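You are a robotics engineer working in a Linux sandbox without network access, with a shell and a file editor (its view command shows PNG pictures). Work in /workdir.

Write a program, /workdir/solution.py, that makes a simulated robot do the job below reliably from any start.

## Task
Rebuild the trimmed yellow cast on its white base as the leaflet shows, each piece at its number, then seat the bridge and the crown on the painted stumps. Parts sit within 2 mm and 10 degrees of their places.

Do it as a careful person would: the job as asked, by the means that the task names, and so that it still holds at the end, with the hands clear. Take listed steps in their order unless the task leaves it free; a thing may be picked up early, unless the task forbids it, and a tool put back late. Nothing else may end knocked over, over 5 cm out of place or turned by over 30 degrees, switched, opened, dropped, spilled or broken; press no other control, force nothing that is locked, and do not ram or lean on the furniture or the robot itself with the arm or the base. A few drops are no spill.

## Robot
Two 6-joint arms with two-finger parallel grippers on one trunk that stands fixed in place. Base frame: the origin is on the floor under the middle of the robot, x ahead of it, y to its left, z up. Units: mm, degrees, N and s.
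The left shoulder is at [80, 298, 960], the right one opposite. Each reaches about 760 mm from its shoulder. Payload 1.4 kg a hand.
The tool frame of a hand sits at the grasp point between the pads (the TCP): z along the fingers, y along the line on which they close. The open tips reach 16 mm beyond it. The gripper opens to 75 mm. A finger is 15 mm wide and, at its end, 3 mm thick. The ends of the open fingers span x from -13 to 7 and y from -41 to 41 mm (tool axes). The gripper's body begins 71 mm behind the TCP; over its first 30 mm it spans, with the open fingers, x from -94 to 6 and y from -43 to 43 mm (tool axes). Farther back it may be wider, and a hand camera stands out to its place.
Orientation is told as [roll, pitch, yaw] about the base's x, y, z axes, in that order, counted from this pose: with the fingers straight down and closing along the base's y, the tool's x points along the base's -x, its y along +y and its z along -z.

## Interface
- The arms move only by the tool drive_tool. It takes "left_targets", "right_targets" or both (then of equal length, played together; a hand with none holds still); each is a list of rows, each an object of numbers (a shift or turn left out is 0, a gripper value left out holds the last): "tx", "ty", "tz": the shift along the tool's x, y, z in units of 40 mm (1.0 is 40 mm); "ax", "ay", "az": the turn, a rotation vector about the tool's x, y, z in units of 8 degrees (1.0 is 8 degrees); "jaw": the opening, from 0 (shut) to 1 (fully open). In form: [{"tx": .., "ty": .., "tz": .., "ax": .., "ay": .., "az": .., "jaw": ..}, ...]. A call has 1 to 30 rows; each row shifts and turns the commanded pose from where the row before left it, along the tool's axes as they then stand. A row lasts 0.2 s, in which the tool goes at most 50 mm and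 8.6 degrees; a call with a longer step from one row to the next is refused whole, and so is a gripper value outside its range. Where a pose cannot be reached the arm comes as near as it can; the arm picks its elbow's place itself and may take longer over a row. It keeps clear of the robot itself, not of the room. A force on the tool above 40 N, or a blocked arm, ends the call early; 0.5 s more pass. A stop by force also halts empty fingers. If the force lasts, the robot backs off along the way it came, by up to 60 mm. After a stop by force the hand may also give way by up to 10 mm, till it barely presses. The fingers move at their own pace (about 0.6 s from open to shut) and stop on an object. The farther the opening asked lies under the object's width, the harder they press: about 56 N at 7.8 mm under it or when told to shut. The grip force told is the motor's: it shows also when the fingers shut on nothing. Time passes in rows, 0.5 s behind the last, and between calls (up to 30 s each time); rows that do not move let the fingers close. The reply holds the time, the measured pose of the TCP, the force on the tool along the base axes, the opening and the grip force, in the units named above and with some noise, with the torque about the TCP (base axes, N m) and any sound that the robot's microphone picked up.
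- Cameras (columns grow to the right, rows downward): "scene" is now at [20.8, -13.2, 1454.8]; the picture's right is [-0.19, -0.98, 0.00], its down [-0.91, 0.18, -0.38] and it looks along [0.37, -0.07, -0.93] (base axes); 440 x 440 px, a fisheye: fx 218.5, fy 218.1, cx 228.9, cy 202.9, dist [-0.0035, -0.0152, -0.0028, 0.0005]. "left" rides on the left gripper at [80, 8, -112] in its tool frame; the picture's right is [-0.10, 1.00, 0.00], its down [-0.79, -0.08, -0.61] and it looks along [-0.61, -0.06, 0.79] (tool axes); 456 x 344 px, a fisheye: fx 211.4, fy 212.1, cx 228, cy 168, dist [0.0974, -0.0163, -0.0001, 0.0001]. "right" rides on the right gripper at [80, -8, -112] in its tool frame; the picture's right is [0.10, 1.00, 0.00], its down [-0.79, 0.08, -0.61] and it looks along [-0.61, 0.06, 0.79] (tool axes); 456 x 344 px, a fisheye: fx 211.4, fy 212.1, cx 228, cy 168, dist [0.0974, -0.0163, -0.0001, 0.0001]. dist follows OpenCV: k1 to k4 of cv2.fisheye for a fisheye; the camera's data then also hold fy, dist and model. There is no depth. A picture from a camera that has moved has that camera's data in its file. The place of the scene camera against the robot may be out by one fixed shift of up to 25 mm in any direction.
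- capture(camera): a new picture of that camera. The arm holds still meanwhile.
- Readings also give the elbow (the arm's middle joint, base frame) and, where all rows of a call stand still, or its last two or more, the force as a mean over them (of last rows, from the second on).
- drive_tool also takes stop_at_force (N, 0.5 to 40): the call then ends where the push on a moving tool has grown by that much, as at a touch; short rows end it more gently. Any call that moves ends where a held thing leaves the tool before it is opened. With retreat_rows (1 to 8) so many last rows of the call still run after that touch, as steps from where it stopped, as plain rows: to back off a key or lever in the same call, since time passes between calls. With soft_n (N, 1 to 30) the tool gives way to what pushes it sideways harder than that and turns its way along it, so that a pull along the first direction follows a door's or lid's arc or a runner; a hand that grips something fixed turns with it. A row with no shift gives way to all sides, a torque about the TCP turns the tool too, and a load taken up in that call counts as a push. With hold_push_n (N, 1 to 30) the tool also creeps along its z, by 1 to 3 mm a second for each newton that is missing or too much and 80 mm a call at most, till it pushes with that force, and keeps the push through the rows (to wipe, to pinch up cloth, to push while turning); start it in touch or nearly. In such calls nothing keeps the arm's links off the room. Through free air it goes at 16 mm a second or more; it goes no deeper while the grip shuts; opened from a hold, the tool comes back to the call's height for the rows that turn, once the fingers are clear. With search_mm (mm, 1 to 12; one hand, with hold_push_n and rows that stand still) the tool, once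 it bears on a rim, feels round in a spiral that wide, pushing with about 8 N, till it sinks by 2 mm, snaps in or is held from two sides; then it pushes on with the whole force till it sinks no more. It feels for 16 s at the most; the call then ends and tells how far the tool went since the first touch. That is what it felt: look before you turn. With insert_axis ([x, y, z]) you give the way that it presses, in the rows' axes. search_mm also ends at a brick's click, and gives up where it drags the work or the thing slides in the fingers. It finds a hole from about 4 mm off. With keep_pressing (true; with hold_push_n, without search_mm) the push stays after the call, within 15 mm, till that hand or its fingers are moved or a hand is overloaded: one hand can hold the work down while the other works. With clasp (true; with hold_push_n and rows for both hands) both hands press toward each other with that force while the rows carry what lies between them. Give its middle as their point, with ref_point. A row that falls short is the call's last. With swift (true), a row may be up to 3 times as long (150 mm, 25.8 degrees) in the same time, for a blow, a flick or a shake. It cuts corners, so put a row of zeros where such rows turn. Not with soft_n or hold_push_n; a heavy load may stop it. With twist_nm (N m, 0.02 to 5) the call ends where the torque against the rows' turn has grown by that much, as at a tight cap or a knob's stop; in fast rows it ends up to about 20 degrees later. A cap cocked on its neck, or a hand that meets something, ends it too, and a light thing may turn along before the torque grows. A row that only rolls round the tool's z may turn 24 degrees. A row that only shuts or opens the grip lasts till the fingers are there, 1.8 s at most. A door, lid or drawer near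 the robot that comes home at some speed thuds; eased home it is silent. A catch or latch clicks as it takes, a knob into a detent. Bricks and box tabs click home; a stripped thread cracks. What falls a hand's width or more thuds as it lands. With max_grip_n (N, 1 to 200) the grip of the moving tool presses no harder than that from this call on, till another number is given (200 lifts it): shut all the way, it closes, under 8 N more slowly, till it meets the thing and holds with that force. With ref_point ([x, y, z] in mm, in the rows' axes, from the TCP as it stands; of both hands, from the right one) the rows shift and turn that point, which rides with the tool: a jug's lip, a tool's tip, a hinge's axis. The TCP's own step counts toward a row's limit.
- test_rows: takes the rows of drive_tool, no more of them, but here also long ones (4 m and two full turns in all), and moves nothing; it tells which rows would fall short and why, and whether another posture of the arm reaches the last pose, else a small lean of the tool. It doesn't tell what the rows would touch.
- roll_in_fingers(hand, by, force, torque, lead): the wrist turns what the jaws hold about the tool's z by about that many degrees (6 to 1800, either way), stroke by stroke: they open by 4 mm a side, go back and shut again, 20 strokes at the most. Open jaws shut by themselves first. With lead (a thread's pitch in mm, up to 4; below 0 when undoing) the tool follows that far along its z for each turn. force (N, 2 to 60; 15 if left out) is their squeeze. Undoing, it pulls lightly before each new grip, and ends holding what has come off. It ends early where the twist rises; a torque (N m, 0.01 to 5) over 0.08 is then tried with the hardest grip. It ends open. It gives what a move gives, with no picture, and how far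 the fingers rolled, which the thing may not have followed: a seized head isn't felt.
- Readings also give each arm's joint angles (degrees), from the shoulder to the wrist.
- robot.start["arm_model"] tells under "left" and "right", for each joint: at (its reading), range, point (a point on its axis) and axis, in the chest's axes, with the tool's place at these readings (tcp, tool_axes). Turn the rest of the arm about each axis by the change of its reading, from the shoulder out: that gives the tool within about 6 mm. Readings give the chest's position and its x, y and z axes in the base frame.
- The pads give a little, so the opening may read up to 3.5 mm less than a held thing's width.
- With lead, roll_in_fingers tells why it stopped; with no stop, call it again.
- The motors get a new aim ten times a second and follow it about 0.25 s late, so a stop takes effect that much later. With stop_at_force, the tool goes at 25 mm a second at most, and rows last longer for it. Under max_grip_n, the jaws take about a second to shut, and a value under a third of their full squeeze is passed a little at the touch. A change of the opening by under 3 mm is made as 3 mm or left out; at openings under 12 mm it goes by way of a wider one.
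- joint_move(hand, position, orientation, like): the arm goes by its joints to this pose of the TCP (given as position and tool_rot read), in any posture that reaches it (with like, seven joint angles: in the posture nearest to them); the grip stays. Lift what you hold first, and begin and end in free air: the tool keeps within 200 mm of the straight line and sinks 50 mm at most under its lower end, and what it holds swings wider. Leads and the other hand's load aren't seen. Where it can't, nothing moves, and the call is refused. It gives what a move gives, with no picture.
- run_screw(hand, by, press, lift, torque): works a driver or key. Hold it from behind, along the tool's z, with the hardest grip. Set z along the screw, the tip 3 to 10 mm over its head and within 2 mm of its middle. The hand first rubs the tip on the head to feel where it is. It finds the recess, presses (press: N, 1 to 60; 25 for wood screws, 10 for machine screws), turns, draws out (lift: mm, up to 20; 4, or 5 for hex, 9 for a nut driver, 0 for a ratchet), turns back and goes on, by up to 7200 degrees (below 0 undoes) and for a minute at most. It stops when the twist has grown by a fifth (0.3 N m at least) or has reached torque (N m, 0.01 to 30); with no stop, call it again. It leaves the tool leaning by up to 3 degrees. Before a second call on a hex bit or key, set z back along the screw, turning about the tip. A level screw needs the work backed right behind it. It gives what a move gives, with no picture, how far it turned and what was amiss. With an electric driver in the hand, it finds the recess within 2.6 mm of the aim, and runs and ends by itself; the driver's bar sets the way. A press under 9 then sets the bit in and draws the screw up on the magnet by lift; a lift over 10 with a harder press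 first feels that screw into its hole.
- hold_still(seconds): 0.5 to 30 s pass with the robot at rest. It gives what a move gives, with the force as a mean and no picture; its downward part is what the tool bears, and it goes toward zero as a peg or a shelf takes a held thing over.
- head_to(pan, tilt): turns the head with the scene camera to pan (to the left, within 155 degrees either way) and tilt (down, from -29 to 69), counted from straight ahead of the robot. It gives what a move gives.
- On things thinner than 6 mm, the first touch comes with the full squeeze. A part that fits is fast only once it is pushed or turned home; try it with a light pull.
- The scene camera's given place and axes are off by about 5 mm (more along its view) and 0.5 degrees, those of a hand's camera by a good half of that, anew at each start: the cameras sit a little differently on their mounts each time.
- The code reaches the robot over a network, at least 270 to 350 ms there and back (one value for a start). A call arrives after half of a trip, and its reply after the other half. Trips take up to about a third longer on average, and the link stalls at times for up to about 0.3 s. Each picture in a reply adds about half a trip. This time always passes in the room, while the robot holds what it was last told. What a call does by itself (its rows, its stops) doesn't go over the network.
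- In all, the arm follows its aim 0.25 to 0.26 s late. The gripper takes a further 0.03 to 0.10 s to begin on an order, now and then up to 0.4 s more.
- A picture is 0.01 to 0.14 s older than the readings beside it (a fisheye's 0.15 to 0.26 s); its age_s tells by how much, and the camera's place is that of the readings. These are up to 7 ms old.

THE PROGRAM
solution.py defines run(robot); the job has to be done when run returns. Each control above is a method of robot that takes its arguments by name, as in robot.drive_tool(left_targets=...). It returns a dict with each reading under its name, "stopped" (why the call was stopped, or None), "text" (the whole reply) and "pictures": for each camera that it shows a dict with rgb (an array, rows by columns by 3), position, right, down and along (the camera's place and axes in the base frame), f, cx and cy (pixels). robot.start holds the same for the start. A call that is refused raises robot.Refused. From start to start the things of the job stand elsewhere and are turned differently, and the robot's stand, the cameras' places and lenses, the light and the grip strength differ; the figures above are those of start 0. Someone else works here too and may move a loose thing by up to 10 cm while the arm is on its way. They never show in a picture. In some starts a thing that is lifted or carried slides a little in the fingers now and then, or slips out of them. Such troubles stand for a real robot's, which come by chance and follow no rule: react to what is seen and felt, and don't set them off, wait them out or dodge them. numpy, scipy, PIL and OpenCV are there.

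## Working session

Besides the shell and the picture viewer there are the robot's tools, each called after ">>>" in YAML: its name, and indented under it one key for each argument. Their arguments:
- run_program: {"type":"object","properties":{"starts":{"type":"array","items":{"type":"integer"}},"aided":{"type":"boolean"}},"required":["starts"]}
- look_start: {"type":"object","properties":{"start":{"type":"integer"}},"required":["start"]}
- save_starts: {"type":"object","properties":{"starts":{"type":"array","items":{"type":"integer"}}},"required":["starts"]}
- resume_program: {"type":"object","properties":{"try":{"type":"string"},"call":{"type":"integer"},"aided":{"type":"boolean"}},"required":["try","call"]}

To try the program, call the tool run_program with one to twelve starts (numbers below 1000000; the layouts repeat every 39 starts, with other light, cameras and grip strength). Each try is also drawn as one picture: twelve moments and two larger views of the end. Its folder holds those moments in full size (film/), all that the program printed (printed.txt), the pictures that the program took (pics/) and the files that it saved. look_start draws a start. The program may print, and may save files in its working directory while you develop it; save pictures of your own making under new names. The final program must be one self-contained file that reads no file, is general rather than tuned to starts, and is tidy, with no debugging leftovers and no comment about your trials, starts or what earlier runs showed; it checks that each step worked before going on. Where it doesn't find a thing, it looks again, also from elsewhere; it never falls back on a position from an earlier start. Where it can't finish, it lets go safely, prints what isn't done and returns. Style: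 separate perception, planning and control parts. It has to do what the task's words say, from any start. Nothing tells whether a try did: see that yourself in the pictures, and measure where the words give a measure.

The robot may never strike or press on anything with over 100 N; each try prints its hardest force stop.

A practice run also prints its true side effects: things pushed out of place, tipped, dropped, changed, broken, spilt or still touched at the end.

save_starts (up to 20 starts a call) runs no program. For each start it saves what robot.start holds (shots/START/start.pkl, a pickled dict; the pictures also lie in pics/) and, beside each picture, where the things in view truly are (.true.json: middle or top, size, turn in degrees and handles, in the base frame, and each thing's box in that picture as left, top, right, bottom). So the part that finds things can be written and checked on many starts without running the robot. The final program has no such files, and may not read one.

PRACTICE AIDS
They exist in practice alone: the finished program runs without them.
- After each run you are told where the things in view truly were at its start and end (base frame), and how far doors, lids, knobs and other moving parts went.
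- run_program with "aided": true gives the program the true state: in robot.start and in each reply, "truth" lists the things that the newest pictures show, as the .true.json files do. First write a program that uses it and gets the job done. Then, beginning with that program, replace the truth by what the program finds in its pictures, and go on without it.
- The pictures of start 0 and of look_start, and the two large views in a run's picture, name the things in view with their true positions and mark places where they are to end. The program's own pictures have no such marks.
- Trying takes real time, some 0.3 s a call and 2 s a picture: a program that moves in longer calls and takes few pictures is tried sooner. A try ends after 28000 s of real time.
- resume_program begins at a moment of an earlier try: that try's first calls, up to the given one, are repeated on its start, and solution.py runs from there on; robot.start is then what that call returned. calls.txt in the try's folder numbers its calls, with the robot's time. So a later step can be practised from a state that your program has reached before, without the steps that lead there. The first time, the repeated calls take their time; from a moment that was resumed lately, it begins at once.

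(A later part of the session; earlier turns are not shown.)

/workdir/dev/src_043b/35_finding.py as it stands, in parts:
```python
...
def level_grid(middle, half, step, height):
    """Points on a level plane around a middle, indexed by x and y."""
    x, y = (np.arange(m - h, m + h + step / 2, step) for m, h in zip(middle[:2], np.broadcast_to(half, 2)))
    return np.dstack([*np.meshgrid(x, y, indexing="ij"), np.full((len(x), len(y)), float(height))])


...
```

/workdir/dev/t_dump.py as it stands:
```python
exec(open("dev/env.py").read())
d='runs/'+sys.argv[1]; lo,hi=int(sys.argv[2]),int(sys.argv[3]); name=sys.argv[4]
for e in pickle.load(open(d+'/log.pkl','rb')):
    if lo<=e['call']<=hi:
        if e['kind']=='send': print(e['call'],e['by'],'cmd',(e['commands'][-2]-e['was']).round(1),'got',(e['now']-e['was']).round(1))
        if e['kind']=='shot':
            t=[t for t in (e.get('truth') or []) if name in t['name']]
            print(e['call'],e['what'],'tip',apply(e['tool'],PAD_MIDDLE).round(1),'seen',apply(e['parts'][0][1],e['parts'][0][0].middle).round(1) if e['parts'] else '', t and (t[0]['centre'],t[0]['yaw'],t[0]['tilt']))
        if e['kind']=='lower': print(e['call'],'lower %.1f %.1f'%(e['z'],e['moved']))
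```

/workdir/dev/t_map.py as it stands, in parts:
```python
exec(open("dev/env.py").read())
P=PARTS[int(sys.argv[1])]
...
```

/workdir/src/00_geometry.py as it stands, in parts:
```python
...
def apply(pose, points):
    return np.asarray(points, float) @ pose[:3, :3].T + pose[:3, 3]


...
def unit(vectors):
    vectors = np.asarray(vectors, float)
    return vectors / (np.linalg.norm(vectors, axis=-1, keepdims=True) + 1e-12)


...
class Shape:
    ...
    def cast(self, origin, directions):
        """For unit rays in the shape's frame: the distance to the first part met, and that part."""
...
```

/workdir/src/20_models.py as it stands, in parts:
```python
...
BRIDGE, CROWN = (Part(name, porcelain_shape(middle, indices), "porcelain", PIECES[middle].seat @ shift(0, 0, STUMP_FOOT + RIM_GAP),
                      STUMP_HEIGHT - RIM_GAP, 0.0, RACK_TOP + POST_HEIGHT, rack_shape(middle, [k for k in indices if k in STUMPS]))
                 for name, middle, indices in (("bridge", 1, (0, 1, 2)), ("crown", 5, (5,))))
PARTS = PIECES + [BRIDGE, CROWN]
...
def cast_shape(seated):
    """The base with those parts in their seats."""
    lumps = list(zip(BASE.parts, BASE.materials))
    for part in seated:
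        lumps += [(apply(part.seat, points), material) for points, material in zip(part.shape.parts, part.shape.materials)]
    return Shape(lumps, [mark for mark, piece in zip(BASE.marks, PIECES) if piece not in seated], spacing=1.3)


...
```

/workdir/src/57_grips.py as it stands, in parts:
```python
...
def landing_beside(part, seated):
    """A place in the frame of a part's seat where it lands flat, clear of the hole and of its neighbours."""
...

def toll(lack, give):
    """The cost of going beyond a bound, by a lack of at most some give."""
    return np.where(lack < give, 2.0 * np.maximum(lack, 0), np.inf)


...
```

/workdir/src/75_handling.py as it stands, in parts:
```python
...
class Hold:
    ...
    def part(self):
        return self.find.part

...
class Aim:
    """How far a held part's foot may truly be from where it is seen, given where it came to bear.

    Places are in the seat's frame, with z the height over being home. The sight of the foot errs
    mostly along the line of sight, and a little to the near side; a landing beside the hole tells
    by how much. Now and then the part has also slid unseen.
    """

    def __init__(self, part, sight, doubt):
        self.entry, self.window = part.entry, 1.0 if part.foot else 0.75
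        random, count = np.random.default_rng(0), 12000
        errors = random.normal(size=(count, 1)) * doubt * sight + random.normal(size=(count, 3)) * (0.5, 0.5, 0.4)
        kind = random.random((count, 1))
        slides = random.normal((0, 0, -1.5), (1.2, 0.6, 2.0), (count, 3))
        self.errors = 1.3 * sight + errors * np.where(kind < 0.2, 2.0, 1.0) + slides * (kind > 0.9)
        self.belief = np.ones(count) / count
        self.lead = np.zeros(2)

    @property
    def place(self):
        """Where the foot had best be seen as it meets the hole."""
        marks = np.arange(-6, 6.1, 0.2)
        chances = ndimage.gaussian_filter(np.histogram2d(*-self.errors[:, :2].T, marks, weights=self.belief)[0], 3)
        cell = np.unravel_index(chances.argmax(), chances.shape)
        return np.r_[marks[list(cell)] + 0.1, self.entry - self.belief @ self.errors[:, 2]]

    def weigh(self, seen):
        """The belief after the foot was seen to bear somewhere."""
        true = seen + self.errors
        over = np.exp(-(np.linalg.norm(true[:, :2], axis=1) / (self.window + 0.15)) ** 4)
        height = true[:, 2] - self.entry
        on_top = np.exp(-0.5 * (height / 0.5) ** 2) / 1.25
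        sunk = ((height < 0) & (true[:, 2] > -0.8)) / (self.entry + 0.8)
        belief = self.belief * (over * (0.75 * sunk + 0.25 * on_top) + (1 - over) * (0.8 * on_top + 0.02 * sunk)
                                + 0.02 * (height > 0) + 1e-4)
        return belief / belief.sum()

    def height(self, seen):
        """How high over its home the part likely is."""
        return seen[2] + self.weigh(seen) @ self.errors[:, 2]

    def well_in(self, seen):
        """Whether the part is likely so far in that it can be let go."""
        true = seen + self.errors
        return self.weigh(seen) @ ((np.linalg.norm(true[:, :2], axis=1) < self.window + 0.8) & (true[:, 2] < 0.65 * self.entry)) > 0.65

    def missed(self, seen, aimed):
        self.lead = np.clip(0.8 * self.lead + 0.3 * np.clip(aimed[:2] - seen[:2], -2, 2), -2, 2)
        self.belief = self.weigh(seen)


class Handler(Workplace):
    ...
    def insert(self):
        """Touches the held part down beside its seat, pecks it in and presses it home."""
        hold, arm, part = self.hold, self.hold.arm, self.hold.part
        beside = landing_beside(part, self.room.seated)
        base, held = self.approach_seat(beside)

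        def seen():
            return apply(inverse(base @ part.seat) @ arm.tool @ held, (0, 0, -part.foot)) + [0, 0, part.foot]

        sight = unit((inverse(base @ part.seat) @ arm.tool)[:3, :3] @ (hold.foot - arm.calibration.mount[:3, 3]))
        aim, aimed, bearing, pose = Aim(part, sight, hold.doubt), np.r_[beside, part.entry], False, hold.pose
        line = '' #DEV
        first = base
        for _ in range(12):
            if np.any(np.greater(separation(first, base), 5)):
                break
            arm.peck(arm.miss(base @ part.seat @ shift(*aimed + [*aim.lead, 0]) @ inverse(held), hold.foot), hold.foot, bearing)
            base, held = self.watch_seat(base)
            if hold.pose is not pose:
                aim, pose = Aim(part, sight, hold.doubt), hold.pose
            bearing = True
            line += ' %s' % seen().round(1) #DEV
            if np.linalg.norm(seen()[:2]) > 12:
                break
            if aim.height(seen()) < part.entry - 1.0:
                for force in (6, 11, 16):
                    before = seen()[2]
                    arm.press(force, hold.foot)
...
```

```bash
cd /workdir && cat src/60_arm.py src/47_following.py
```

```text
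# ======================================================================================
# Control: one arm.
# ======================================================================================

class Arm:
    """Moves an arm along paths of joints, making up for their softness, friction and play."""

    STIFFNESS = np.array([80, 80, 80, 10, 10, 10.0])
    LAG = np.array([0.30, 0.72, 0.62, 0.55, 0.42, 0.40])
    SAG = np.array([0.0, 0.12, 0.08, -0.03, 0.0, 0.0])
    PLAY = np.array([0.24, 0.0, 0.0, 0.0, 0.05, 0.04])
    LEAST_STEP = np.array([0.18, 0.35, 0.40, 0.40, 0.32, 0.22])
    SCATTER = np.array([0.16, 0.17, 0.22, 0.17, 0.14, 0.12])

    def __init__(self, robot, hand):
        self.robot, self.hand = robot, hand
        self.calibration = Calibration(hand)
        self.kinematics = self.calibration.kinematics
        self.jaw = 1.0
        self.joints = None
        self.discords = []
        self._read(robot.start)
        self.command = self.kinematics.forward(self.motors)

    def _read(self, reply, passed=()):
        """Takes the motors' angles; the joints trail them through their play."""
        axes = Rotation.from_euler("xyz", reply[self.hand + "_tool_rot"], degrees=True).as_matrix()
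        self.motors = self.kinematics.solve(make_pose(axes @ FINGERS_DOWN[:3, :3], reply[self.hand + "_position"]))
        joints = self.motors if self.joints is None else self.joints
        for command in passed:
            joints = np.clip(joints, command - self.LAG - self.PLAY, command + self.LAG + self.PLAY)
        self.joints = np.clip(joints, self.motors - self.PLAY, self.motors + self.PLAY)
        self.opening = reply[self.hand + "_width"]
        self.reply = reply

    @property
    def tool(self):
        return self.calibration.tool(self.joints)

    @property
    def relaxed(self):
        """The command under which no joint is pulled from where it is."""
        return self.motors - self.SAG

    def reset_command(self):
        """Makes the commanded pose known again, by commanding the pose that is read."""
        command = self.kinematics.forward(self.relaxed)
        angles = Rotation.from_matrix(command[:3, :3] @ FINGERS_DOWN[:3, :3]).as_euler("xyz", degrees=True)
        try:
            self._read(self.robot.joint_move(hand=self.hand, position=command[:3, 3].tolist(), orientation=angles.tolist()))
        except self.robot.Refused:
            say('REFUSED', self.motors.round()) #DEV
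            if np.abs(self.kinematics.solve(self.command) - self.motors).max() < 2:
                return
        self.command = command

    def look(self):
        """Takes a picture. Its camera's place, less its steady offset from the readings, tells where the arm has settled."""
        picture = Picture(self.robot.capture(camera=self.hand)["pictures"][self.hand], self.calibration.white)
        tool = picture.camera @ inverse(self.calibration.nominal_mount)
        self.discords.append((self.kinematics.forward(self.motors) - tool)[:3, 3])
        motors = self.kinematics.solve(shift(*np.median(self.discords[-15:], 0)) @ tool)
        self.motors, self.joints = motors, np.clip(self.joints, motors - self.PLAY, motors + self.PLAY)
        picture.joints, picture.opening = self.joints, self.opening
        picture.camera = self.calibration.camera(self.joints)
        return picture

    def send(self, commands, **options):
        """Plays commanded joints, a row each, or more where the step is too long."""
        poses = [self.command]
        for pose in self.kinematics.forward(self.kinematics.limited(np.asarray(commands), 3)):
            count = int(np.max(np.divide(separation(poses[-1], pose), (48, 8.2)))) + 1
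            poses += [between(poses[-1], pose, (k + 1) / count) for k in range(count)]
        for first in range(0, len(poses) - 1, 30):
            batch, rows = poses[first:first + 31], []
            for last, pose in zip(batch, batch[1:]):
                twist = to_twist(inverse(last) @ pose)
                steps = np.r_[twist[:3] / 40, np.degrees(twist[3:]) / 8].tolist()
                rows.append(dict(zip(("tx", "ty", "tz", "ax", "ay", "az"), steps), jaw=self.jaw))
            was = self.motors #DEV
            reply = self.robot.drive_tool(**{self.hand + "_targets": rows}, **options)
            self._read(reply, () if reply["stopped"] else self.kinematics.solve(np.array(batch)))
            self.command = batch[-1]
            note(kind='send', hand=self.hand, by=sys._getframe(1).f_code.co_name, was=was, now=self.motors, commands=self.kinematics.solve(np.array(batch))) #DEV
            if 'short' in reply['text']: say('SHORT', reply['text'][reply['text'].index('short')-60:][:160]) #DEV
            if reply["stopped"]:
                self.reset_command()
                kind = Blocked if "blocked" in reply["stopped"] else Trouble
                raise kind("the %s arm was stopped: %s" % (self.hand, reply["stopped"]))

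    def led(self, path):
        """The commands that draw the joints along a path, and the one that lets them rest at its end."""
        steps = np.diff(np.vstack([self.joints, path]), axis=0)
        share = np.abs(steps).max(1, keepdims=True) / (np.abs(steps).max(1).sum() + 1e-9)
        ways = np.tanh((steps / (share + 1e-9) / 0.2) ** 3)
        ends = path[-1] + self.PLAY * ways[-1] + (self.motors - self.joints) * (1 - np.abs(ways[-1]))
        return list(path + (self.LAG + self.PLAY) * ways + (self.motors - self.joints) * (1 - np.abs(ways)) - self.SAG), ends - self.SAG

    def paced(self, waypoints, speed):
        """Rows along straight stretches of joints, starting and ending gently; speed is in mm a row."""
        corners = np.vstack([self.joints, waypoints])
        fine = np.vstack([np.linspace(a, b, 12, endpoint=False) for a, b in zip(corners, corners[1:])] + [corners[-1:]])
        poses = self.kinematics.forward(fine)
        moves = np.linalg.norm(np.diff(poses[:, :3, 3], axis=0), axis=1)
        turns = Rotation.from_matrix(poses[1:, :3, :3] @ poses[:-1, :3, :3].transpose(0, 2, 1)).magnitude()
        way = np.r_[0, np.cumsum(np.maximum(moves / speed, np.degrees(turns) / min(7.0, speed / 3)) + 1e-9)]
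        count = int(np.ceil(way[-1])) + 2
        pace = np.minimum(1, np.minimum(np.arange(1, count + 1), np.arange(count, 0, -1)) / 3)
        marks = np.cumsum(pace) / pace.sum() * way[-1]
        return np.array([np.interp(marks, way, column) for column in fine.T]).T

    def glide(self, waypoints, speed=38, rest=1):
        if np.abs(self.kinematics.solve(self.command) - self.motors).max() > 7:
            self.reset_command()
        commands, end = self.led(self.paced(np.atleast_2d(waypoints), speed))
        self.send(commands + commands[-1:] + [end] * rest)

    def line_to(self, pose):
        return self.calibration.joints_for(np.array([between(self.tool, pose, f) for f in np.linspace(0, 1, 7)[1:]]))

    def slide(self, pose, speed=8):
        """Moves the tool straight to a pose, as far as the joints allow."""
        self.glide(self.kinematics.limited(self.line_to(pose)), speed)

    def rise(self, height, speed=7):
        self.slide(shift(0, 0, height) @ self.tool, speed)

    def relax(self):
        self.send([self.relaxed])

    def lower(self, pose):
        """Lowers the tool gently to about a pose, until it bears on something. Returns whether it does."""
        self.slide(shift(0, 0, -2) @ pose, 4)
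        while self.tool[2, 3] > pose[2, 3] - 12:
            height = self.tool[2, 3]
            self.slide(make_pose(pose[:3, :3], (*pose[:2, 3], height - 5)), 4)
            note(kind='lower',z=height-pose[2,3],moved=height-self.tool[2,3]) #DEV
            if height - self.tool[2, 3] < 1.8:
                return True
        return False

    def set_fingers(self, opening, rows=3, **options):
        self.jaw = float(np.clip(opening / FULL_OPENING, 0, 1))
        self.send([self.kinematics.solve(self.command)] * rows, **options)

    def jacobian(self, point):
        return self.kinematics.jacobian(self.joints + self.calibration.offsets(self.joints), point)

    def load(self, force, point):
        """What to add to a command so that a point of the tool pushes down with a force (N)."""
        return np.degrees(np.degrees(self.jacobian(point)[2]) / 1000 * -force / self.STIFFNESS)

    def miss(self, pose, point):
        """The shift (mm) and the turn (degrees) that a point of the tool lacks to be at a pose."""
        change = change_between(self.tool @ shift(*point), pose @ shift(*point))
        return np.r_[change[:3], np.degrees(change[3:])]

    def small_step(self, change, point, weights, moving=(0, 0, 0, 0, 0, 0)):
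        """The joints' step that best gives a point of the tool a small shift (mm) and turn (degrees).

        A joint either sticks or slips by some tenths of a degree, so only those move that help,
        besides those that are moving anyway. The first joint has too much play to be of use.
        """
        jacobian, wanted = np.asarray(weights)[:, None] * self.jacobian(point), np.asarray(weights) * change
        best = (np.inf, np.zeros(6))
        for chosen in itertools.product((False,), *[(False, True)] * 5):
            chosen = np.logical_or(chosen, moving)
            columns, step = jacobian[:, chosen], np.zeros(6)
            step[chosen] = np.linalg.solve(columns.T @ columns + 0.05 * np.eye(chosen.sum()), columns.T @ wanted)
            doubt = np.hypot(0.7 * self.SCATTER, np.maximum(self.LEAST_STEP - np.abs(step), 0)) * (chosen & ~np.array(moving, bool))
            spread = jacobian * doubt * np.array([1, 1, 0 if any(moving) else 1, 1, 1, 1])[:, None]
            cost = ((wanted - jacobian @ step) ** 2).sum() + (spread ** 2).sum()
            if cost < best[0]:
                best = (cost, step)
        return best[1]

    def stepped(self, step):
        """The commands that draw the joints by a small step, and that let them rest there."""
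        way = np.sign(step)
        rest = np.where(way == 0, self.motors, self.joints + step + self.PLAY * way) - self.SAG
        return rest + self.LAG * way, rest

    def nudge(self, change, point, weights):
        """One small step toward a shift and a turn of a point of the tool."""
        drawn, rest = self.stepped(self.small_step(change, point, weights))
        self.send([(self.relaxed + drawn) / 2] + [drawn] * 3 + [rest])

    def peck(self, change, point, bearing):
        """Moves a point of the tool over a surface and sets it down with a light push; the shoulder does the lifting."""
        shoulder = np.eye(6)[1]
        step = self.small_step(change, point, (1, 1, 3, 0.25, 0.25, 0.25), shoulder)
        up = shoulder / self.jacobian(point)[2, 1]
        lead = np.sign(up) * self.LAG
        drawn, rest = self.stepped(step * (1 - shoulder))
        landing = rest + step * shoulder - lead
        rows = [self.relaxed + 2 * up + lead] * 2 if bearing else []
        high = step * shoulder + 2 * up + lead if bearing else 0
        self.send(rows + [drawn + high] * 2 + [rest + high] + [landing - 1.5 * up] * 2
                  + [landing + self.load(force, point) for force in (1.5, 3, 3, 3)])

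    def press(self, force, point, shake=1.0):
        """Pushes down at a point of the tool, and shakes the wrist a little so that nothing jams."""
        load = self.load(force, point)
        pushing = self.relaxed + load * min(1, 7.5 / np.abs(load).max())
        sways = [(0, 0, 0, *shake * size * np.array([np.cos(a), np.sin(a), np.cos(2 * a)]))
                 for a, size in zip(np.arange(8) * np.pi / 2, (1, 1, 1, 1, 0.7, 0.7, 0.4, 0.4))]
        with contextlib.suppress(Blocked):
            self.send([(self.relaxed + pushing) / 2, pushing] + [pushing + sway for sway in sways] + [pushing])


# ======================================================================================
# Perception: following a part into the fingers and onto its seat.
# ======================================================================================

def in_frame(view, frame, more=()):
    """A view in another frame, with more bodies that may hide things."""
    bodies = [(shape, inverse(frame) @ pose) for shape, pose in list(view.others) + list(more)]
    return replace(view, camera=inverse(frame) @ view.camera, others=bodies)


def track_held(view, part, held, down):
    """Fits a held part in a view in the tool's frame. Returns the fit, its score, and whether the part has slid.

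    One view hardly tells how far off a part is, or how it is pitched. So only a shift across the
    line of sight shows a slide, which is taken to go mostly downward. Porcelain looks like the
    base behind it, so its slide has to show in its edges too.
    """
    steady = fit_shape(part.shape, held, information((0.4, 0.4, 0.4), (1.0, 0.6, 2.0)), [view], (3, 2))
    options = [(agreement(part, steady, [view]), 0.0, steady)]
    across, down = unit(np.cross((0, 1, 0), apply(held, part.middle) - view.camera[:3, 3])), unit(down * [1, 0, 1])
    spread = np.diag([1.0, 0.3, 1.0]) + 9 * np.outer(down, down)
    prior = information(1.0, (1.0, 0.6, 2.0))
    prior[:3, :3] = np.linalg.inv(spread)
    for slide, angle in itertools.product((0, -3, 3, -6, 6), (0,) if steady.support > 0.35 or part is CROWN else (0, -14, 14, -28, 28)):
        turned = shift(*PAD_MIDDLE) @ turn("y", angle) @ shift(*-PAD_MIDDLE) @ held
        guess = shift(*slide * spread @ across / (across @ spread @ across)) @ turned
        fit = fit_shape(part.shape, guess, prior, [view], (4, 3, 2), turned)
        seen = abs(change_between(held, fit.pose)[:3] @ across)
        score = agreement(part, fit, [view]) if seen > 1.2 or angle else 0.0
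        if score > 0.8 and (part in PIECES or fit.support > max(0.78, steady.support + 0.2)):
            options.append((score, 0.1 + 0.01 * seen + 0.25 * bool(angle), fit))
    score, doubt, fit = max(options, key=lambda option: option[0] - option[1])
    note(kind='held',steady=(steady.support,options[0][0],change_between(held,steady.pose)),free=[(s,d,f.support,change_between(held,f.pose)) for s,d,f in options[1:]]) #DEV
    return fit, score, doubt > 0


def fit_seated(views, base, part, seated):
    """Fits a part where it should sit. Returns its pose in the frame of its seat, and how well that agrees."""
    others, local = [other for other in seated if other is not part], []
    for view in (replace(view, steadiness=information(1e-3, 1e-3)) for view in views):
        fit = follow_base(in_frame(view, np.eye(4), [(part.shape, base @ part.seat)]), base, others, 3.5)
        if fit.support > 0.5:
            local.append(in_frame(view, fit.pose @ part.seat, [(cast_shape(tuple(others)), fit.pose)]))
            local[-1].steadiness = information(0.04, 0.1)
    if not local:
        raise BaseMoved("the base is not where it was")
    fits = []
    for height in np.linspace(0, part.entry, 4):
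        across, askew = 0.02 + 0.05 * height, 0.3 + 0.2 * height
        prior = information((across, across, 2.0), (askew, 2.0 if part is BRIDGE else askew, askew))
        fits.append(fit_shape(part.shape, shift(0, 0, height), prior, local, (4, 3, 2)))
    scores = [agreement(part, fit, local) - 0.004 * fit.pose[2, 3] for fit in fits]
    return fits[np.argmax(scores)].pose, max(scores)


def strays(view, base, seated):
    """The points over the base where a view shows yellow that does not belong there, the largest first."""
    points = apply(base, level_grid((0, 0), 50, 1, 5))
    pixels = view.picture.project(points)
    known = view.meets([(cast_shape(tuple(seated)), base)] + view.others, pixels.reshape(-1, 2))[1].reshape(pixels.shape[:2])
    bare = cv2.erode(np.uint8(np.isin(known, ("white", "hidden")) & view.picture.covers(pixels)), disc(2)) > 0
    crowd, spots = ndimage.uniform_filter(np.float32(bare & (view.picture.sample(pixels, view.picture.map_of("yellow")) > 0.4)), 9), []
    while crowd.max() > 0.35 and len(spots) < 3:
        spots.append(points[np.unravel_index(crowd.argmax(), crowd.shape)])
        crowd[np.linalg.norm(points - spots[-1], axis=2) < 16] = 0
    return spots


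def sits_right(offset, score, height=1.1, angle=7.0, least=0.85):
    """Whether a fit on its seat shows a part there, no higher or more askew than that."""
    return score > least and offset[2, 3] < height and separation(np.eye(4), offset)[1] < angle
```

```bash
cd /workdir && python dev/t_dump.py 044_start16 811 868 crown | grep -v "cmd\|lower" | cut -c1-160 | head -40; python dev/sv.py 044_start16 811 868 - 20 36
```

```text
811 sight tip [ 402.2 -156.8  772.3] seen [ 410.4 -151.8  738.2] ([398.0, -155.0, 744.0], -60.0, 0)
814 sight tip [ 408.3 -151.6  769. ] seen [ 402.1 -155.8  744.1] ([398.0, -155.0, 744.0], -60.0, 0)
816 sight tip [ 401.  -154.6  758.4] seen [ 402.2 -154.8  743.4] ([398.0, -155.0, 744.0], -60.0, 0)
819 sight tip [ 401.7 -154.3  747. ] seen [ 402.6 -156.1  745.1] ([398.0, -155.0, 744.0], -60.0, 0)
821 sight tip [ 401.4 -154.5  746.9] seen [ 402.3 -156.2  745. ] ([398.0, -155.0, 744.0], -60.0, 0)
823 sight tip [ 401.9 -155.6  747. ] seen [ 402.4 -156.4  745.3] ([398.0, -155.0, 744.0], -60.0, 0)
828 held tip [ 402.9 -155.5  774.4] seen [ 403.2 -156.5  771.9] ([399.0, -155.0, 772.0], -60.0, 0)
831 held tip [440.2 -56.5 835.5] seen [439.2 -57.  832.9] ([437.0, -54.0, 832.0], -134.0, 1)
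833 held tip [440.6 -57.7 831.8] seen [440.  -58.3 829.1] ([438.0, -55.0, 828.0], -133.0, 1)
835 held tip [439.2 -58.5 829.1] seen [438.4 -59.  826.5] ([437.0, -58.0, 826.0], -137.0, 1)
837 held tip [439.9 -56.7 823.4] seen [439.3 -57.5 820.7] ([437.0, -55.0, 820.0], -136.0, 0)
839 held tip [440.7 -57.2 822. ] seen [439.9 -57.8 819.3] ([438.0, -55.0, 819.0], -135.0, 0)
841 held tip [441.8 -60.8 822.3] seen [441.2 -61.3 819.7] ([439.0, -58.0, 819.0], -135.0, 1)
843 held tip [440.2 -62.  822.2] seen [439.2 -62.6 819.7] ([437.0, -60.0, 819.0], -135.0, 1)
845 held tip [439.7 -62.6 817.8] seen [438.7 -63.  815.3] ([437.0, -60.0, 814.0], -135.0, 2)
847 held tip [440.6 -62.  814.8] seen [440.2 -62.3 812.8] ([438.0, -59.0, 812.0], -135.0, 1)
849 held tip [440.1 -61.8 814.3] seen [439.5 -62.6 811.8] ([438.0, -59.0, 812.0], -135.0, 1)
852 held tip [441.9 -60.6 819. ] seen [441.4 -61.2 816.8] ([439.0, -59.0, 816.0], -135.0, 1)
854 held tip [440.9 -60.4 814.7] seen [440.  -61.2 812.1] ([438.0, -59.0, 812.0], -134.0, 1)
856 held tip [441.2 -60.2 814.9] seen [440.6 -60.7 812.6] ([438.0, -58.0, 812.0], -135.0, 1)
858 held tip [441.2 -60.1 814.8] seen [439.9 -60.5 812.1] ([438.0, -58.0, 812.0], -135.0, 1)
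860 held tip [441.5 -60.  814.7] seen [440.8 -60.7 812.2] ([439.0, -58.0, 812.0], -135.0, 1)
862 held tip [441.1 -59.8 815. ] seen [440.3 -60.6 812.5] ([438.0, -58.0, 812.0], -136.0, 1)
864 held tip [441.  -59.7 814.9] seen [440.2 -60.6 812.4] ([438.0, -58.0, 812.0], -135.0, 1)
866 held tip [440.8 -59.5 815.1] seen [439.7 -60.2 812.4] ([438.0, -58.0, 812.0], -135.0, 1)
868 held tip [441.  -59.2 814.9] seen [440.4 -60.2 812.3] ([438.0, -58.0, 812.0], -135.0, 1)
```

View /workdir/dev/a.png

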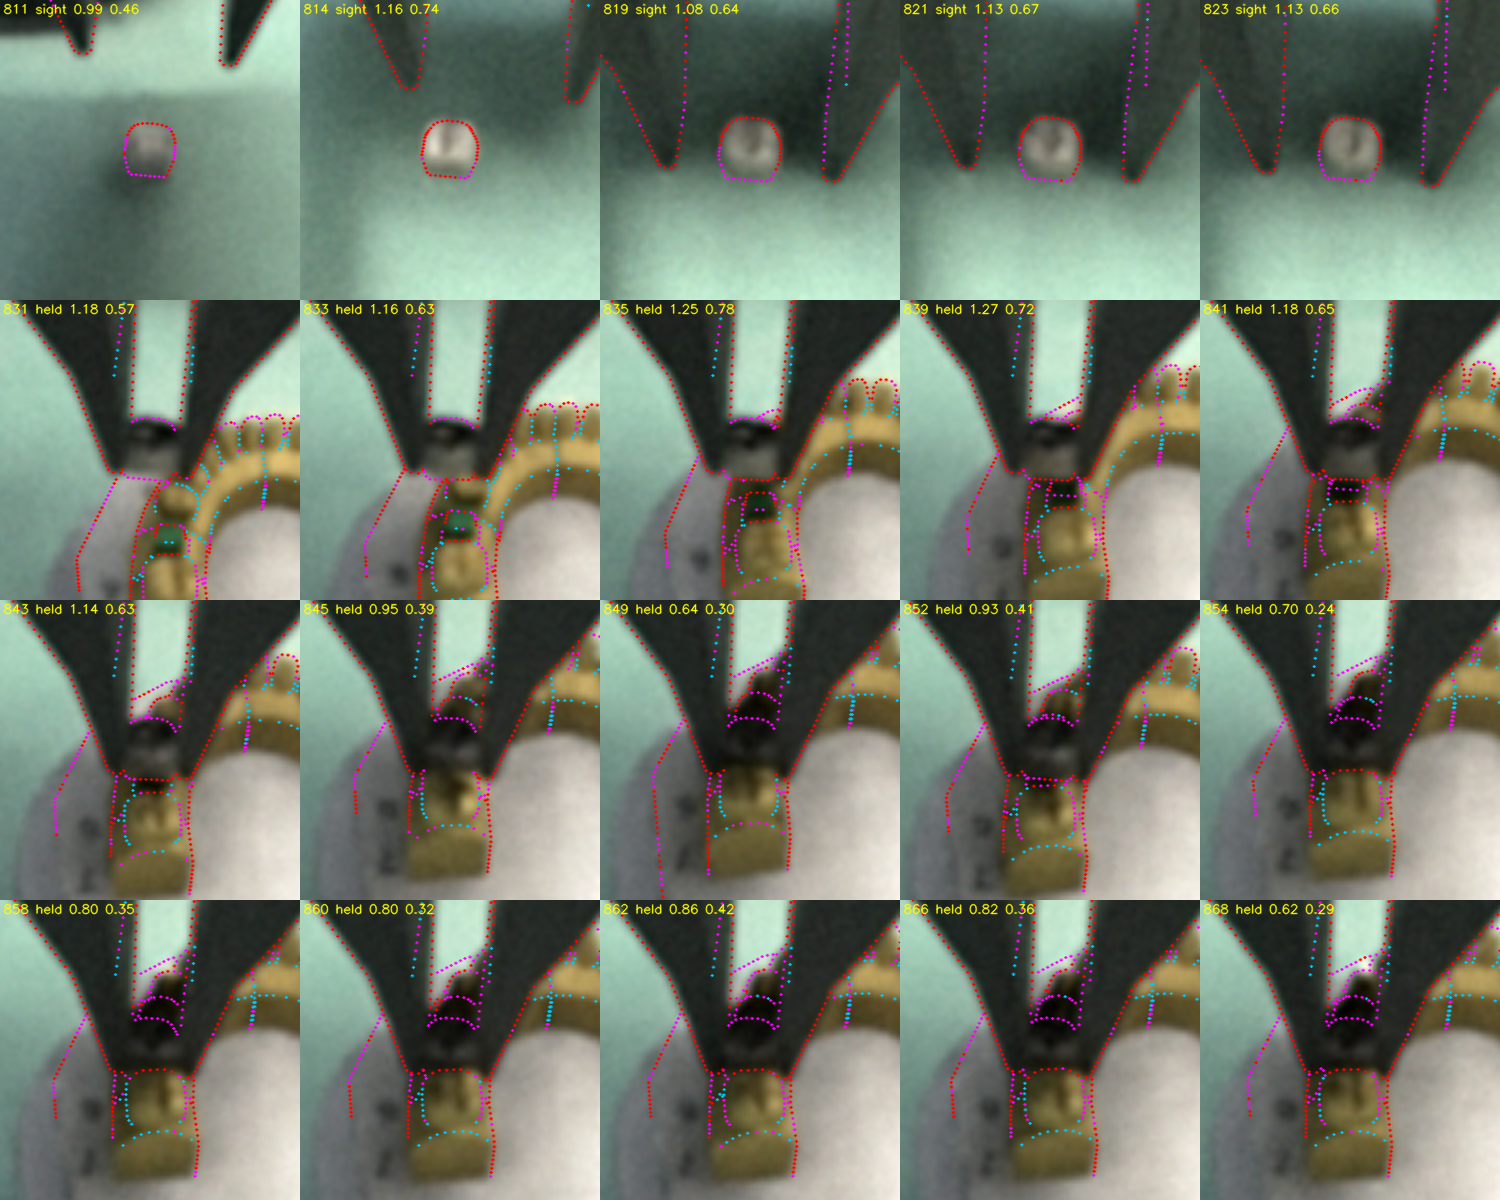

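```bash
cd /workdir && cat src/00_geometry.py | sed -n 1,182p; grep -n "def level_grid" -A8 src/*.py | cut -c1-200
```

```text
import contextlib
import functools
import itertools
from dataclasses import dataclass, field, replace

import cv2
import numpy as np
from scipy import ndimage
from scipy.optimize import least_squares
from scipy.spatial import ConvexHull, KDTree
from scipy.spatial.transform import Rotation


class Trouble(Exception):
    """A step that did not work."""


class Hopeless(Trouble):
    """A step that is not worth another try."""


class NoGrip(Trouble):
    """No grip is within reach and clear of the room."""


class Stuck(Trouble):
    """A part does not go into its seat the way it is held."""


class Blocked(Trouble):
    """The arm could not follow its command."""


class BaseMoved(Trouble):
    """The base is not seen where it was."""


# ======================================================================================
# Geometry. A pose is a 4 x 4 matrix; lengths are in mm.
# ======================================================================================

def make_pose(axes=None, origin=(0, 0, 0)):
    pose = np.eye(4)
    if axes is not None:
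        pose[:3, :3] = axes
    pose[:3, 3] = origin
    return pose


def shift(x, y, z):
    return make_pose(None, (x, y, z))


def turn(axis, degrees):
    return make_pose(Rotation.from_euler(axis, degrees, degrees=True).as_matrix())


def inverse(pose):
    return make_pose(pose[:3, :3].T, -pose[:3, :3].T @ pose[:3, 3])


def apply(pose, points):
    return np.asarray(points, float) @ pose[:3, :3].T + pose[:3, 3]


def from_twist(twist):
    """The pose with that shift (mm) and rotation vector (radians)."""
    return make_pose(cv2.Rodrigues(np.array(twist[3:], float))[0], twist[:3])


def to_twist(pose):
    return np.r_[pose[:3, 3], Rotation.from_matrix(pose[:3, :3]).as_rotvec()]


def between(a, b, fraction):
    return a @ from_twist(to_twist(inverse(a) @ b) * fraction)


def separation(a, b):
    """The distance (mm) and the angle (degrees) between two poses."""
    twist = to_twist(inverse(a) @ b)
    return np.linalg.norm(twist[:3]), np.degrees(np.linalg.norm(twist[3:]))


def turned_to(pose, other, point):
    """The pose, turned about a point of its own till it has the other's axes."""
    return make_pose(other[:3, :3], apply(pose, point) - other[:3, :3] @ point)


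def middle_of(points):
    return (points.min(0) + points.max(0)) / 2


def unit(vectors):
    vectors = np.asarray(vectors, float)
    return vectors / (np.linalg.norm(vectors, axis=-1, keepdims=True) + 1e-12)


def heading(pose):
    return np.degrees(np.arctan2(pose[1, 0], pose[0, 0]))


def lean(pose):
    """The angle between a pose's z axis and the vertical, in degrees."""
    return np.degrees(np.arccos(np.clip(pose[2, 2], -1, 1)))


class Shape:
    """A rigid thing: a union of convex parts, with points sampled along its edges.

    parts are (points, material); marks are (outline, normal, material), for the patches
    that lie in a face, with their outline running anticlockwise about the normal.
    """

    def __init__(self, parts, marks=(), spacing=0.9):
        self.parts = [np.asarray(points, float) for points, _ in parts]
        self.materials = [material for _, material in parts]
        self.marks = [(np.asarray(o, float), np.asarray(n, float), m) for o, n, m in marks]
        self.corners = np.vstack(self.parts + [outline for outline, _, _ in self.marks])
        self.planes, self.spheres, edges, first = [], [], [], 0
        for points, material in zip(self.parts, self.materials):
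            hull = ConvexHull(points)
            self.planes.append(np.unique(hull.equations.round(5), axis=0))
            middle = middle_of(points)
            self.spheres.append((middle, np.linalg.norm(points - middle, axis=1).max()))
            for face, (triangle, others) in enumerate(zip(hull.simplices, hull.neighbors)):
                for k, other in enumerate(others):
                    n1, n2 = hull.equations[face, :3], hull.equations[other, :3]
                    if other > face and n1 @ n2 < 0.9995:
                        i, j = np.delete(triangle, k) + first
                        edges.append((i, j, n1, n2, material, len(self.planes) - 1))
            first += len(points)
        for outline, normal, material in self.marks:
            for k in range(len(outline)):
                edges.append((first + k, first + (k + 1) % len(outline), normal, normal, material, -1))
            first += len(outline)
        self._sample(edges, spacing)

    def _sample(self, edges, spacing):
        rows = []
        for i, j, *rest in edges:
            length = np.linalg.norm(self.corners[j] - self.corners[i])
            count = max(1, round(length / spacing))
            rows += [(i, j, (k + 0.5) / count, length / count, *rest) for k in range(count)]
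        i, j, fraction, length, n1, n2, material, part = map(np.array, zip(*rows))
        points = self.corners[i] + fraction[:, None] * (self.corners[j] - self.corners[i])

        def buried(offsets):
            inside = [((points + 0.03 * offsets) @ planes[:, :3].T + planes[:, 3]).max(1) < 0 for planes in self.planes]
            return np.any([mask & (part != index) for index, mask in enumerate(inside)], 0) & (part >= 0)

        keep = ~buried(unit(n1 + n2))
        n1, n2 = (np.where(buried(a - b)[:, None], unit(b + 0.2 * a), a) for a, b in ((n1, n2), (n2, n1)))
        rounded = np.array([len(corners) > 16 for corners in self.parts])[part]
        self.sharp = (((n1 * n2).sum(1) < 0.85) & ~rounded & (material != "black"))[keep]
        self.ends, self.fraction = np.c_[i, j][keep], fraction[keep]
        self.points, self.length = points[keep], length[keep]
        self.tangent = unit(self.corners[j] - self.corners[i])[keep]
        self.to_corner = (np.minimum(fraction, 1 - fraction)
                          * np.linalg.norm(self.corners[j] - self.corners[i], axis=1))[keep]
        self.n1, self.n2, self.material, self.part = n1[keep], n2[keep], material[keep], part[keep]

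    def distance(self, points):
        """About how far points of the shape's frame are from it."""
        return np.min([(points @ planes[:, :3].T + planes[:, 3]).max(-1) for planes in self.planes], 0)

    def cast(self, origin, directions):
        """For unit rays in the shape's frame: the distance to the first part met, and that part."""
        nearest = np.full(len(directions), np.inf)
        which = np.full(len(directions), -1)
        for index, (planes, (middle, radius)) in enumerate(zip(self.planes, self.spheres)):
            offset = middle - origin
            near = np.flatnonzero(offset @ offset - (directions @ offset) ** 2 < radius ** 2)
            if not len(near):
                continue
            slope = directions[near] @ planes[:, :3].T
            crossing = -(planes[:, :3] @ origin + planes[:, 3]) / np.where(slope == 0, 1e-12, slope)
            enter = np.where(slope < 0, crossing, -np.inf).max(1)
            leave = np.where(slope >= 0, crossing, np.inf).min(1)
            hit = (enter < leave) & (enter > 0) & (enter < nearest[near])
            nearest[near[hit]], which[near[hit]] = enter[hit], index
        return nearest, which
src/35_finding.py:7:def level_grid(middle, half, step, height):
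src/35_finding.py-8-    """Points on a level plane around a middle, indexed by x and y."""
src/35_finding.py-9-    x, y = (np.arange(m - h, m + h + step / 2, step) for m, h in zip(middle[:2], np.broadcast_to(half, 2)))
src/35_finding.py-10-    return np.dstack([*np.meshgrid(x, y, indexing="ij"), np.full((len(x), len(y)), float(height))])
src/35_finding.py-11-
src/35_finding.py-12-
src/35_finding.py-13-def find_white_disc(picture, middle, half):
src/35_finding.py-14-    """The likeliest middle of the base: a white disc that has bench or wood around it."""
src/35_finding.py-15-    step = 2.5
```

```bash
cd /workdir && python - <<'E'
import sys; sys.path.insert(0,'dev'); from ed import *
sub('57_grips', """def toll(lack, give):""", '''def landing_heights(part, seated, places):
    """How high over its home a part that misses its hole bears on the cast, at those places in the frame of its seat."""
    step, half, far = 0.5, 40, 1e5
    grid, eye = apply(part.seat, level_grid((0, 0), half, step, 0)), apply(part.seat, (0, 0, far))
    tops = far - cast_shape(tuple(seated)).cast(eye, unit(grid - eye).reshape(-1, 3))[0].reshape(grid.shape[:2])
    cells = np.round((places[..., None, :2] + part.shape.points[:, :2] + half) / step).astype(int)
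    return np.maximum((tops[cells[..., 0], cells[..., 1]] - part.shape.points[:, 2]).max(-1), part.entry)


def toll(lack, give):''')
sub('75_handling', """    by how much. Now and then the part has also slid unseen.
    \"\"\"

    def __init__(self, part, sight, doubt):
        self.entry, self.window = part.entry, 1.0 if part.foot else 0.75
""", """    by how much, unless it is on a neighbour. Now and then the part has also slid unseen.
    \"\"\"

    def __init__(self, part, seated, sight, doubt):
        self.entry, self.window = part.entry, 1.0 if part.foot else 0.75
        self.perches = landing_heights(part, seated, level_grid((0, 0), 10, 0.5, 0)) - part.entry
""", """        on_top = np.exp(-0.5 * (height / 0.5) ** 2) / 1.25
""", """        perch = ndimage.map_coordinates(self.perches, (true[:, :2].T + 10) / 0.5, order=1, mode="nearest")
        on_top = (np.exp(-2 * (height - perch) ** 2) / 2.5
                  + np.exp(-2 * (height - np.clip(height, 0, perch)) ** 2) / (2.5 + 2 * perch))
""", "aim, aimed, bearing, pose = Aim(part, sight, hold.doubt), np.r_[beside, part.entry], False, hold.pose", "aim, aimed, bearing, pose = Aim(part, self.room.seated, sight, hold.doubt), np.r_[beside, part.entry], False, hold.pose",
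"aim, pose = Aim(part, sight, hold.doubt), hold.pose", "aim, pose = Aim(part, self.room.seated, sight, hold.doubt), hold.pose")
E
cat > dev/t_aim.py <<'E'
exec(open("dev/env.py").read())
for P in (PARTS[1],PARTS[3],PARTS[5],BRIDGE,CROWN):
    t=time.time(); a=Aim(P,PARTS[:PARTS.index(P)],unit([-.6,0,-.8]),1.2); print(P.name,round(time.time()-t,2),landing_beside(P,PARTS[:PARTS.index(P)]))
    for j in (14,20,26): print('  ',' '.join('%4.1f'%v for v in a.perches[8:33:2,j]))
a=Aim(CROWN,PARTS[:8],unit([-.6,0,-.8]),1.2)
for s in ([-0.2,-2.9,9.6],[0.1,0.2,8.6],[3.1,-0.4,9.7],[4.7,0,4.7],[3.6,.3,2.8],[1.6,-.4,2.1]):
    s=np.array(s); print(s,'h %.1f'%a.height(s),a.well_in(s),end=' '); a.missed(s,s); print(a.place.round(1))
E
python dev/t_aim.py | cut -c1-200
```

```text
gap piece 0.03 [ 2.99 -3.21]
   13.3 13.3  8.1  6.0  3.5  3.5  0.0  0.0  0.0  0.0  0.0  0.0  0.0
   13.3 13.3  8.1  7.5  3.5  3.5  0.0  0.0  0.0  0.0  0.0  0.0  0.0
   13.3 13.3  8.1  8.1  3.5  3.5  0.0  0.0  0.0  0.0  0.0  0.0  0.0
short front piece 0.09 [ 2.7  -4.31]
    8.1  8.1  4.9  3.5  0.0  0.0  0.0  0.0  0.0  0.0  0.0  0.0  0.0
    8.1  8.1  8.1  8.1  3.5  3.5  0.0  0.0  0.0  0.0  0.0  0.0  0.0
    3.5  4.7  8.1  8.1  8.1  3.5  3.5  0.0  0.0  0.0  0.0  0.0  0.0
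green die 0.06 [ 2.99 -3.25]
   18.8 14.2  9.9  9.9  9.3  4.4  0.0  0.0  0.0  0.0  0.0  0.0  0.0
   19.4 16.4  9.9  9.9  9.6  6.6  0.0  0.0  0.0  0.0  0.0  0.0  0.0
   19.7 18.3  9.9  9.9  9.9  8.3  0.0  0.0  0.0  0.0  0.0  0.0  0.0
bridge 0.09 [ 0.  -2.8]
    0.0  0.0  0.0  0.0  0.0  0.0  0.0  0.0  0.0  0.6  1.9  1.9  1.9
    0.0  0.0  0.0  0.0  0.0  0.0  0.0  0.0  0.3  1.9  1.9  1.9  1.9
    0.0  0.0  0.0  0.0  0.0  0.0  0.0  0.0  1.5  1.9  1.9  1.9  1.9
crown 0.09 [ 0.  -2.8]
    1.8  1.8  1.8  0.9  0.0  0.0  0.0  0.0  0.9  2.0  2.9  2.9  2.9
    1.8  1.8  1.8  0.7  0.0  0.0  0.0  0.0  0.0  2.0  2.9  2.9  2.9
    1.8  1.8  1.8  0.7  0.0  0.0  0.0  0.0  0.1  2.0  2.9  2.9  2.9
[-0.2 -2.9  9.6] h 6.9 False [0.9 0.1 7.1]
[0.1 0.2 8.6] h 4.7 False [ 2.9 -0.1  8.3]
[ 3.1 -0.4  9.7] h 5.2 False [1.7 0.1 8.9]
[4.7 0.  4.7] h 0.8 False [4.1 0.1 8.3]
[3.6 0.3 2.8] h 1.1 True [3.9 0.1 6.1]
[ 1.6 -0.4  2.1] h 4.2 False [-0.1 -0.1  2.3]
```

```bash
cd /workdir && cat src/50_room.py; grep -n "def finger_points" -B2 -A14 src/*.py | cut -c1-200
```

```text
# ======================================================================================
# Planning: what stands in the way.
# ======================================================================================

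def box_surface(low, high, spacing):
    """Points all over the faces of a box."""
    axes = [np.linspace(a, b, max(2, int(np.ceil((b - a) / spacing)) + 1)) for a, b in zip(low, high)]
    points = np.array(list(itertools.product(*axes)))
    return points[(np.isclose(points, low) | np.isclose(points, high)).any(1)]


HAND_BODY = np.vstack([box_surface((-94, -45, -88), (6, 45, -71), 18), box_surface((-94, -60, -130), (6, 60, -101), 30),
                       box_surface((-84, -40, -270), (-4, 40, -160), 45),
                       box_surface((62, -24, -132), (100, 24, -94), 16), box_surface((20, -12, -150), (50, 12, -125), 30)])
HAND_CORNERS = HAND_BODY[ConvexHull(HAND_BODY).vertices]


def finger_points(opening):
    """Points on the fingers, close together near the tips."""
    z = np.array([16, 13, 10, 6, 1, -5, -12, -21, -32, -45, -58.0])
    cuts = np.array(FINGER_CUTS)[::-1]
    back, inner, outer = (np.interp(z, cuts[:, 0], cuts[:, k]) for k in (1, 2, 3))
    x = np.linspace(back, FINGER_FRONT + 0.5, 6)
    return np.vstack([np.stack(np.broadcast_arrays(x, side * (opening / 2 + y), z), -1).reshape(-1, 3)
                      for side in (-1, 1) for y in (inner, outer)])


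def carried(poses, points):
    """Points of the tool at each of a stack of tool poses."""
    return points @ np.swapaxes(poses[..., :3, :3], -1, -2) + poses[..., None, :3, 3]


class Room:
    """The bench, the leaflet with the wall behind it, the base, the parts, the other clutter and the robot's trunk."""

    def __init__(self):
        self.leaflet, self.leaflet_doubt = None, 40.0
        self.base = None
        self.loose, self.last_seen = {}, {}
        self.seated = []
        self.survey = Survey()
        self.heights = self.wide_heights = np.full(GRID.shape[:2], CLUTTER)
        self.open_bench = np.zeros(GRID.shape[:2], bool)

    def lose(self, part, pose):
        """Notes that a part is no longer known to lie anywhere, and the pose that it last had."""
        self.loose.pop(part, None)
        self.last_seen[part] = pose

    def map_heights(self, unknown=()):
        """Takes over the survey's heights, less the known parts; the unknown spots count as tall."""
        heights, racks = self.survey.heights(), self.survey.racks()
        self.open_bench = self.survey.bench()
        for find in self.loose.values():
            outline = cv2.convexHull(np.c_[cell_of(apply(find.pose, find.part.hull))][:, ::-1].astype(np.int32))
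            under = cv2.dilate(cv2.fillConvexPoly(np.zeros(heights.shape, np.uint8), outline, 1), disc(2)) > 0
            self.survey.cleared[under] = np.where(racks[under] | find.racked, RACK_TOP, 0)
        heights = np.minimum(heights, self.survey.cleared)
        self.open_bench |= self.survey.cleared == 0
        for spot in unknown:
            under = np.linalg.norm(GRID[..., :2] - spot[:2], axis=2) < 20
            heights[under] = np.maximum(heights[under], 36)
            self.open_bench &= ~under
        heights[self.from_rim(GRID) < 4] = 0
        heights[self.from_leaflet(GRID + [0, 0, 10]) + self.leaflet_doubt < 3] = 0
        heights = ndimage.grey_opening(np.float32(heights), 2)
        self.heights, self.wide_heights = cv2.dilate(heights, disc(1)), cv2.dilate(heights, disc(5))

    def bodies(self, ignore=None):
        """The shapes and poses of the parts, but for one."""
        return ([(find.part.shape, find.pose) for find in self.loose.values() if find.part is not ignore]
                + [(part.shape, self.base @ part.seat) for part in self.seated if part is not ignore])

    def from_leaflet(self, points):
        x, y, z = np.moveaxis(apply(inverse(self.leaflet), points), -1, 0)
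        slope = np.radians(LEAFLET_LEAN)
        face = (z - 7.5) * np.sin(slope) - y * np.cos(slope)
        board = np.maximum.reduce([np.abs(x) - LEAFLET_WIDTH / 2, face, -y - 3, z - 7.5 - LEAFLET_LENGTH * np.cos(slope)])
        return np.minimum(board, LEAFLET_DEPTH - 20 - y) - self.leaflet_doubt

    def from_rim(self, points):
        """How far points are outside the base, as seen from above."""
        return np.linalg.norm(points[..., :2] - self.base[:2, 3], axis=-1) - 51

    def from_base(self, points):
        """The base's table overhangs its foot."""
        outside, z = self.from_rim(points), points[..., 2] - self.base[2, 3]
        return np.maximum(z, np.minimum(outside + 7, np.maximum(outside, -20 - z)))

    @staticmethod
    def from_trunk(points):
        return np.maximum(points[..., 0] - 165, points[..., 2] - 920)

    def distances(self, points, ignore=None, wide=False):
        """About how far each point is from everything but the ignored part."""
        heights = self.wide_heights if wide else self.heights
        distance = np.minimum.reduce([points[..., 2] - BENCH - heights[cell_of(points)],
                                      self.from_leaflet(points), self.from_base(points), self.from_trunk(points)])
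        low = points[..., 2] < BENCH + BASE_HEIGHT + 45
        points, nearest = points[low], distance[low]
        for shape, pose in self.bodies(ignore):
            near = ((points - pose[:3, 3]) ** 2).sum(-1) < 48 ** 2
            if near.any():
                nearest[near] = np.minimum(nearest[near], shape.distance(apply(inverse(pose), points[near])))
        distance[low] = nearest
        return distance

    def hidden(self, point, eyes, ignore=None, near=16):
        """How deep things may reach into the lines of sight from some eyes to a point, but for those near it."""
        points = point + np.multiply.outer(np.arange(near, 100, 6.0), unit(eyes - point))
        return np.clip(-self.distances(points, ignore).min(0), 0, 15)

    def clearance(self, poses, opening, ignore=None, load=None):
        """For tool poses: the room left to the hand's body, and to its fingers and their load."""
        fingers = finger_points(opening) if load is None else np.vstack([finger_points(opening), load])
        return [self.distances(carried(poses, points), ignore, wide).min(-1) for points, wide in ((HAND_BODY, True), (fingers, False))]
src/50_room.py-18-
src/50_room.py-19-
src/50_room.py:20:def finger_points(opening):
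src/50_room.py-21-    """Points on the fingers, close together near the tips."""
src/50_room.py-22-    z = np.array([16, 13, 10, 6, 1, -5, -12, -21, -32, -45, -58.0])
src/50_room.py-23-    cuts = np.array(FINGER_CUTS)[::-1]
src/50_room.py-24-    back, inner, outer = (np.interp(z, cuts[:, 0], cuts[:, k]) for k in (1, 2, 3))
src/50_room.py-25-    x = np.linspace(back, FINGER_FRONT + 0.5, 6)
src/50_room.py-26-    return np.vstack([np.stack(np.broadcast_arrays(x, side * (opening / 2 + y), z), -1).reshape(-1, 3)
src/50_room.py-27-                      for side in (-1, 1) for y in (inner, outer)])
src/50_room.py-28-
src/50_room.py-29-
src/50_room.py-30-def carried(poses, points):
src/50_room.py-31-    """Points of the tool at each of a stack of tool poses."""
src/50_room.py-32-    return points @ np.swapaxes(poses[..., :3, :3], -1, -2) + poses[..., None, :3, 3]
src/50_room.py-33-
src/50_room.py-34-
```

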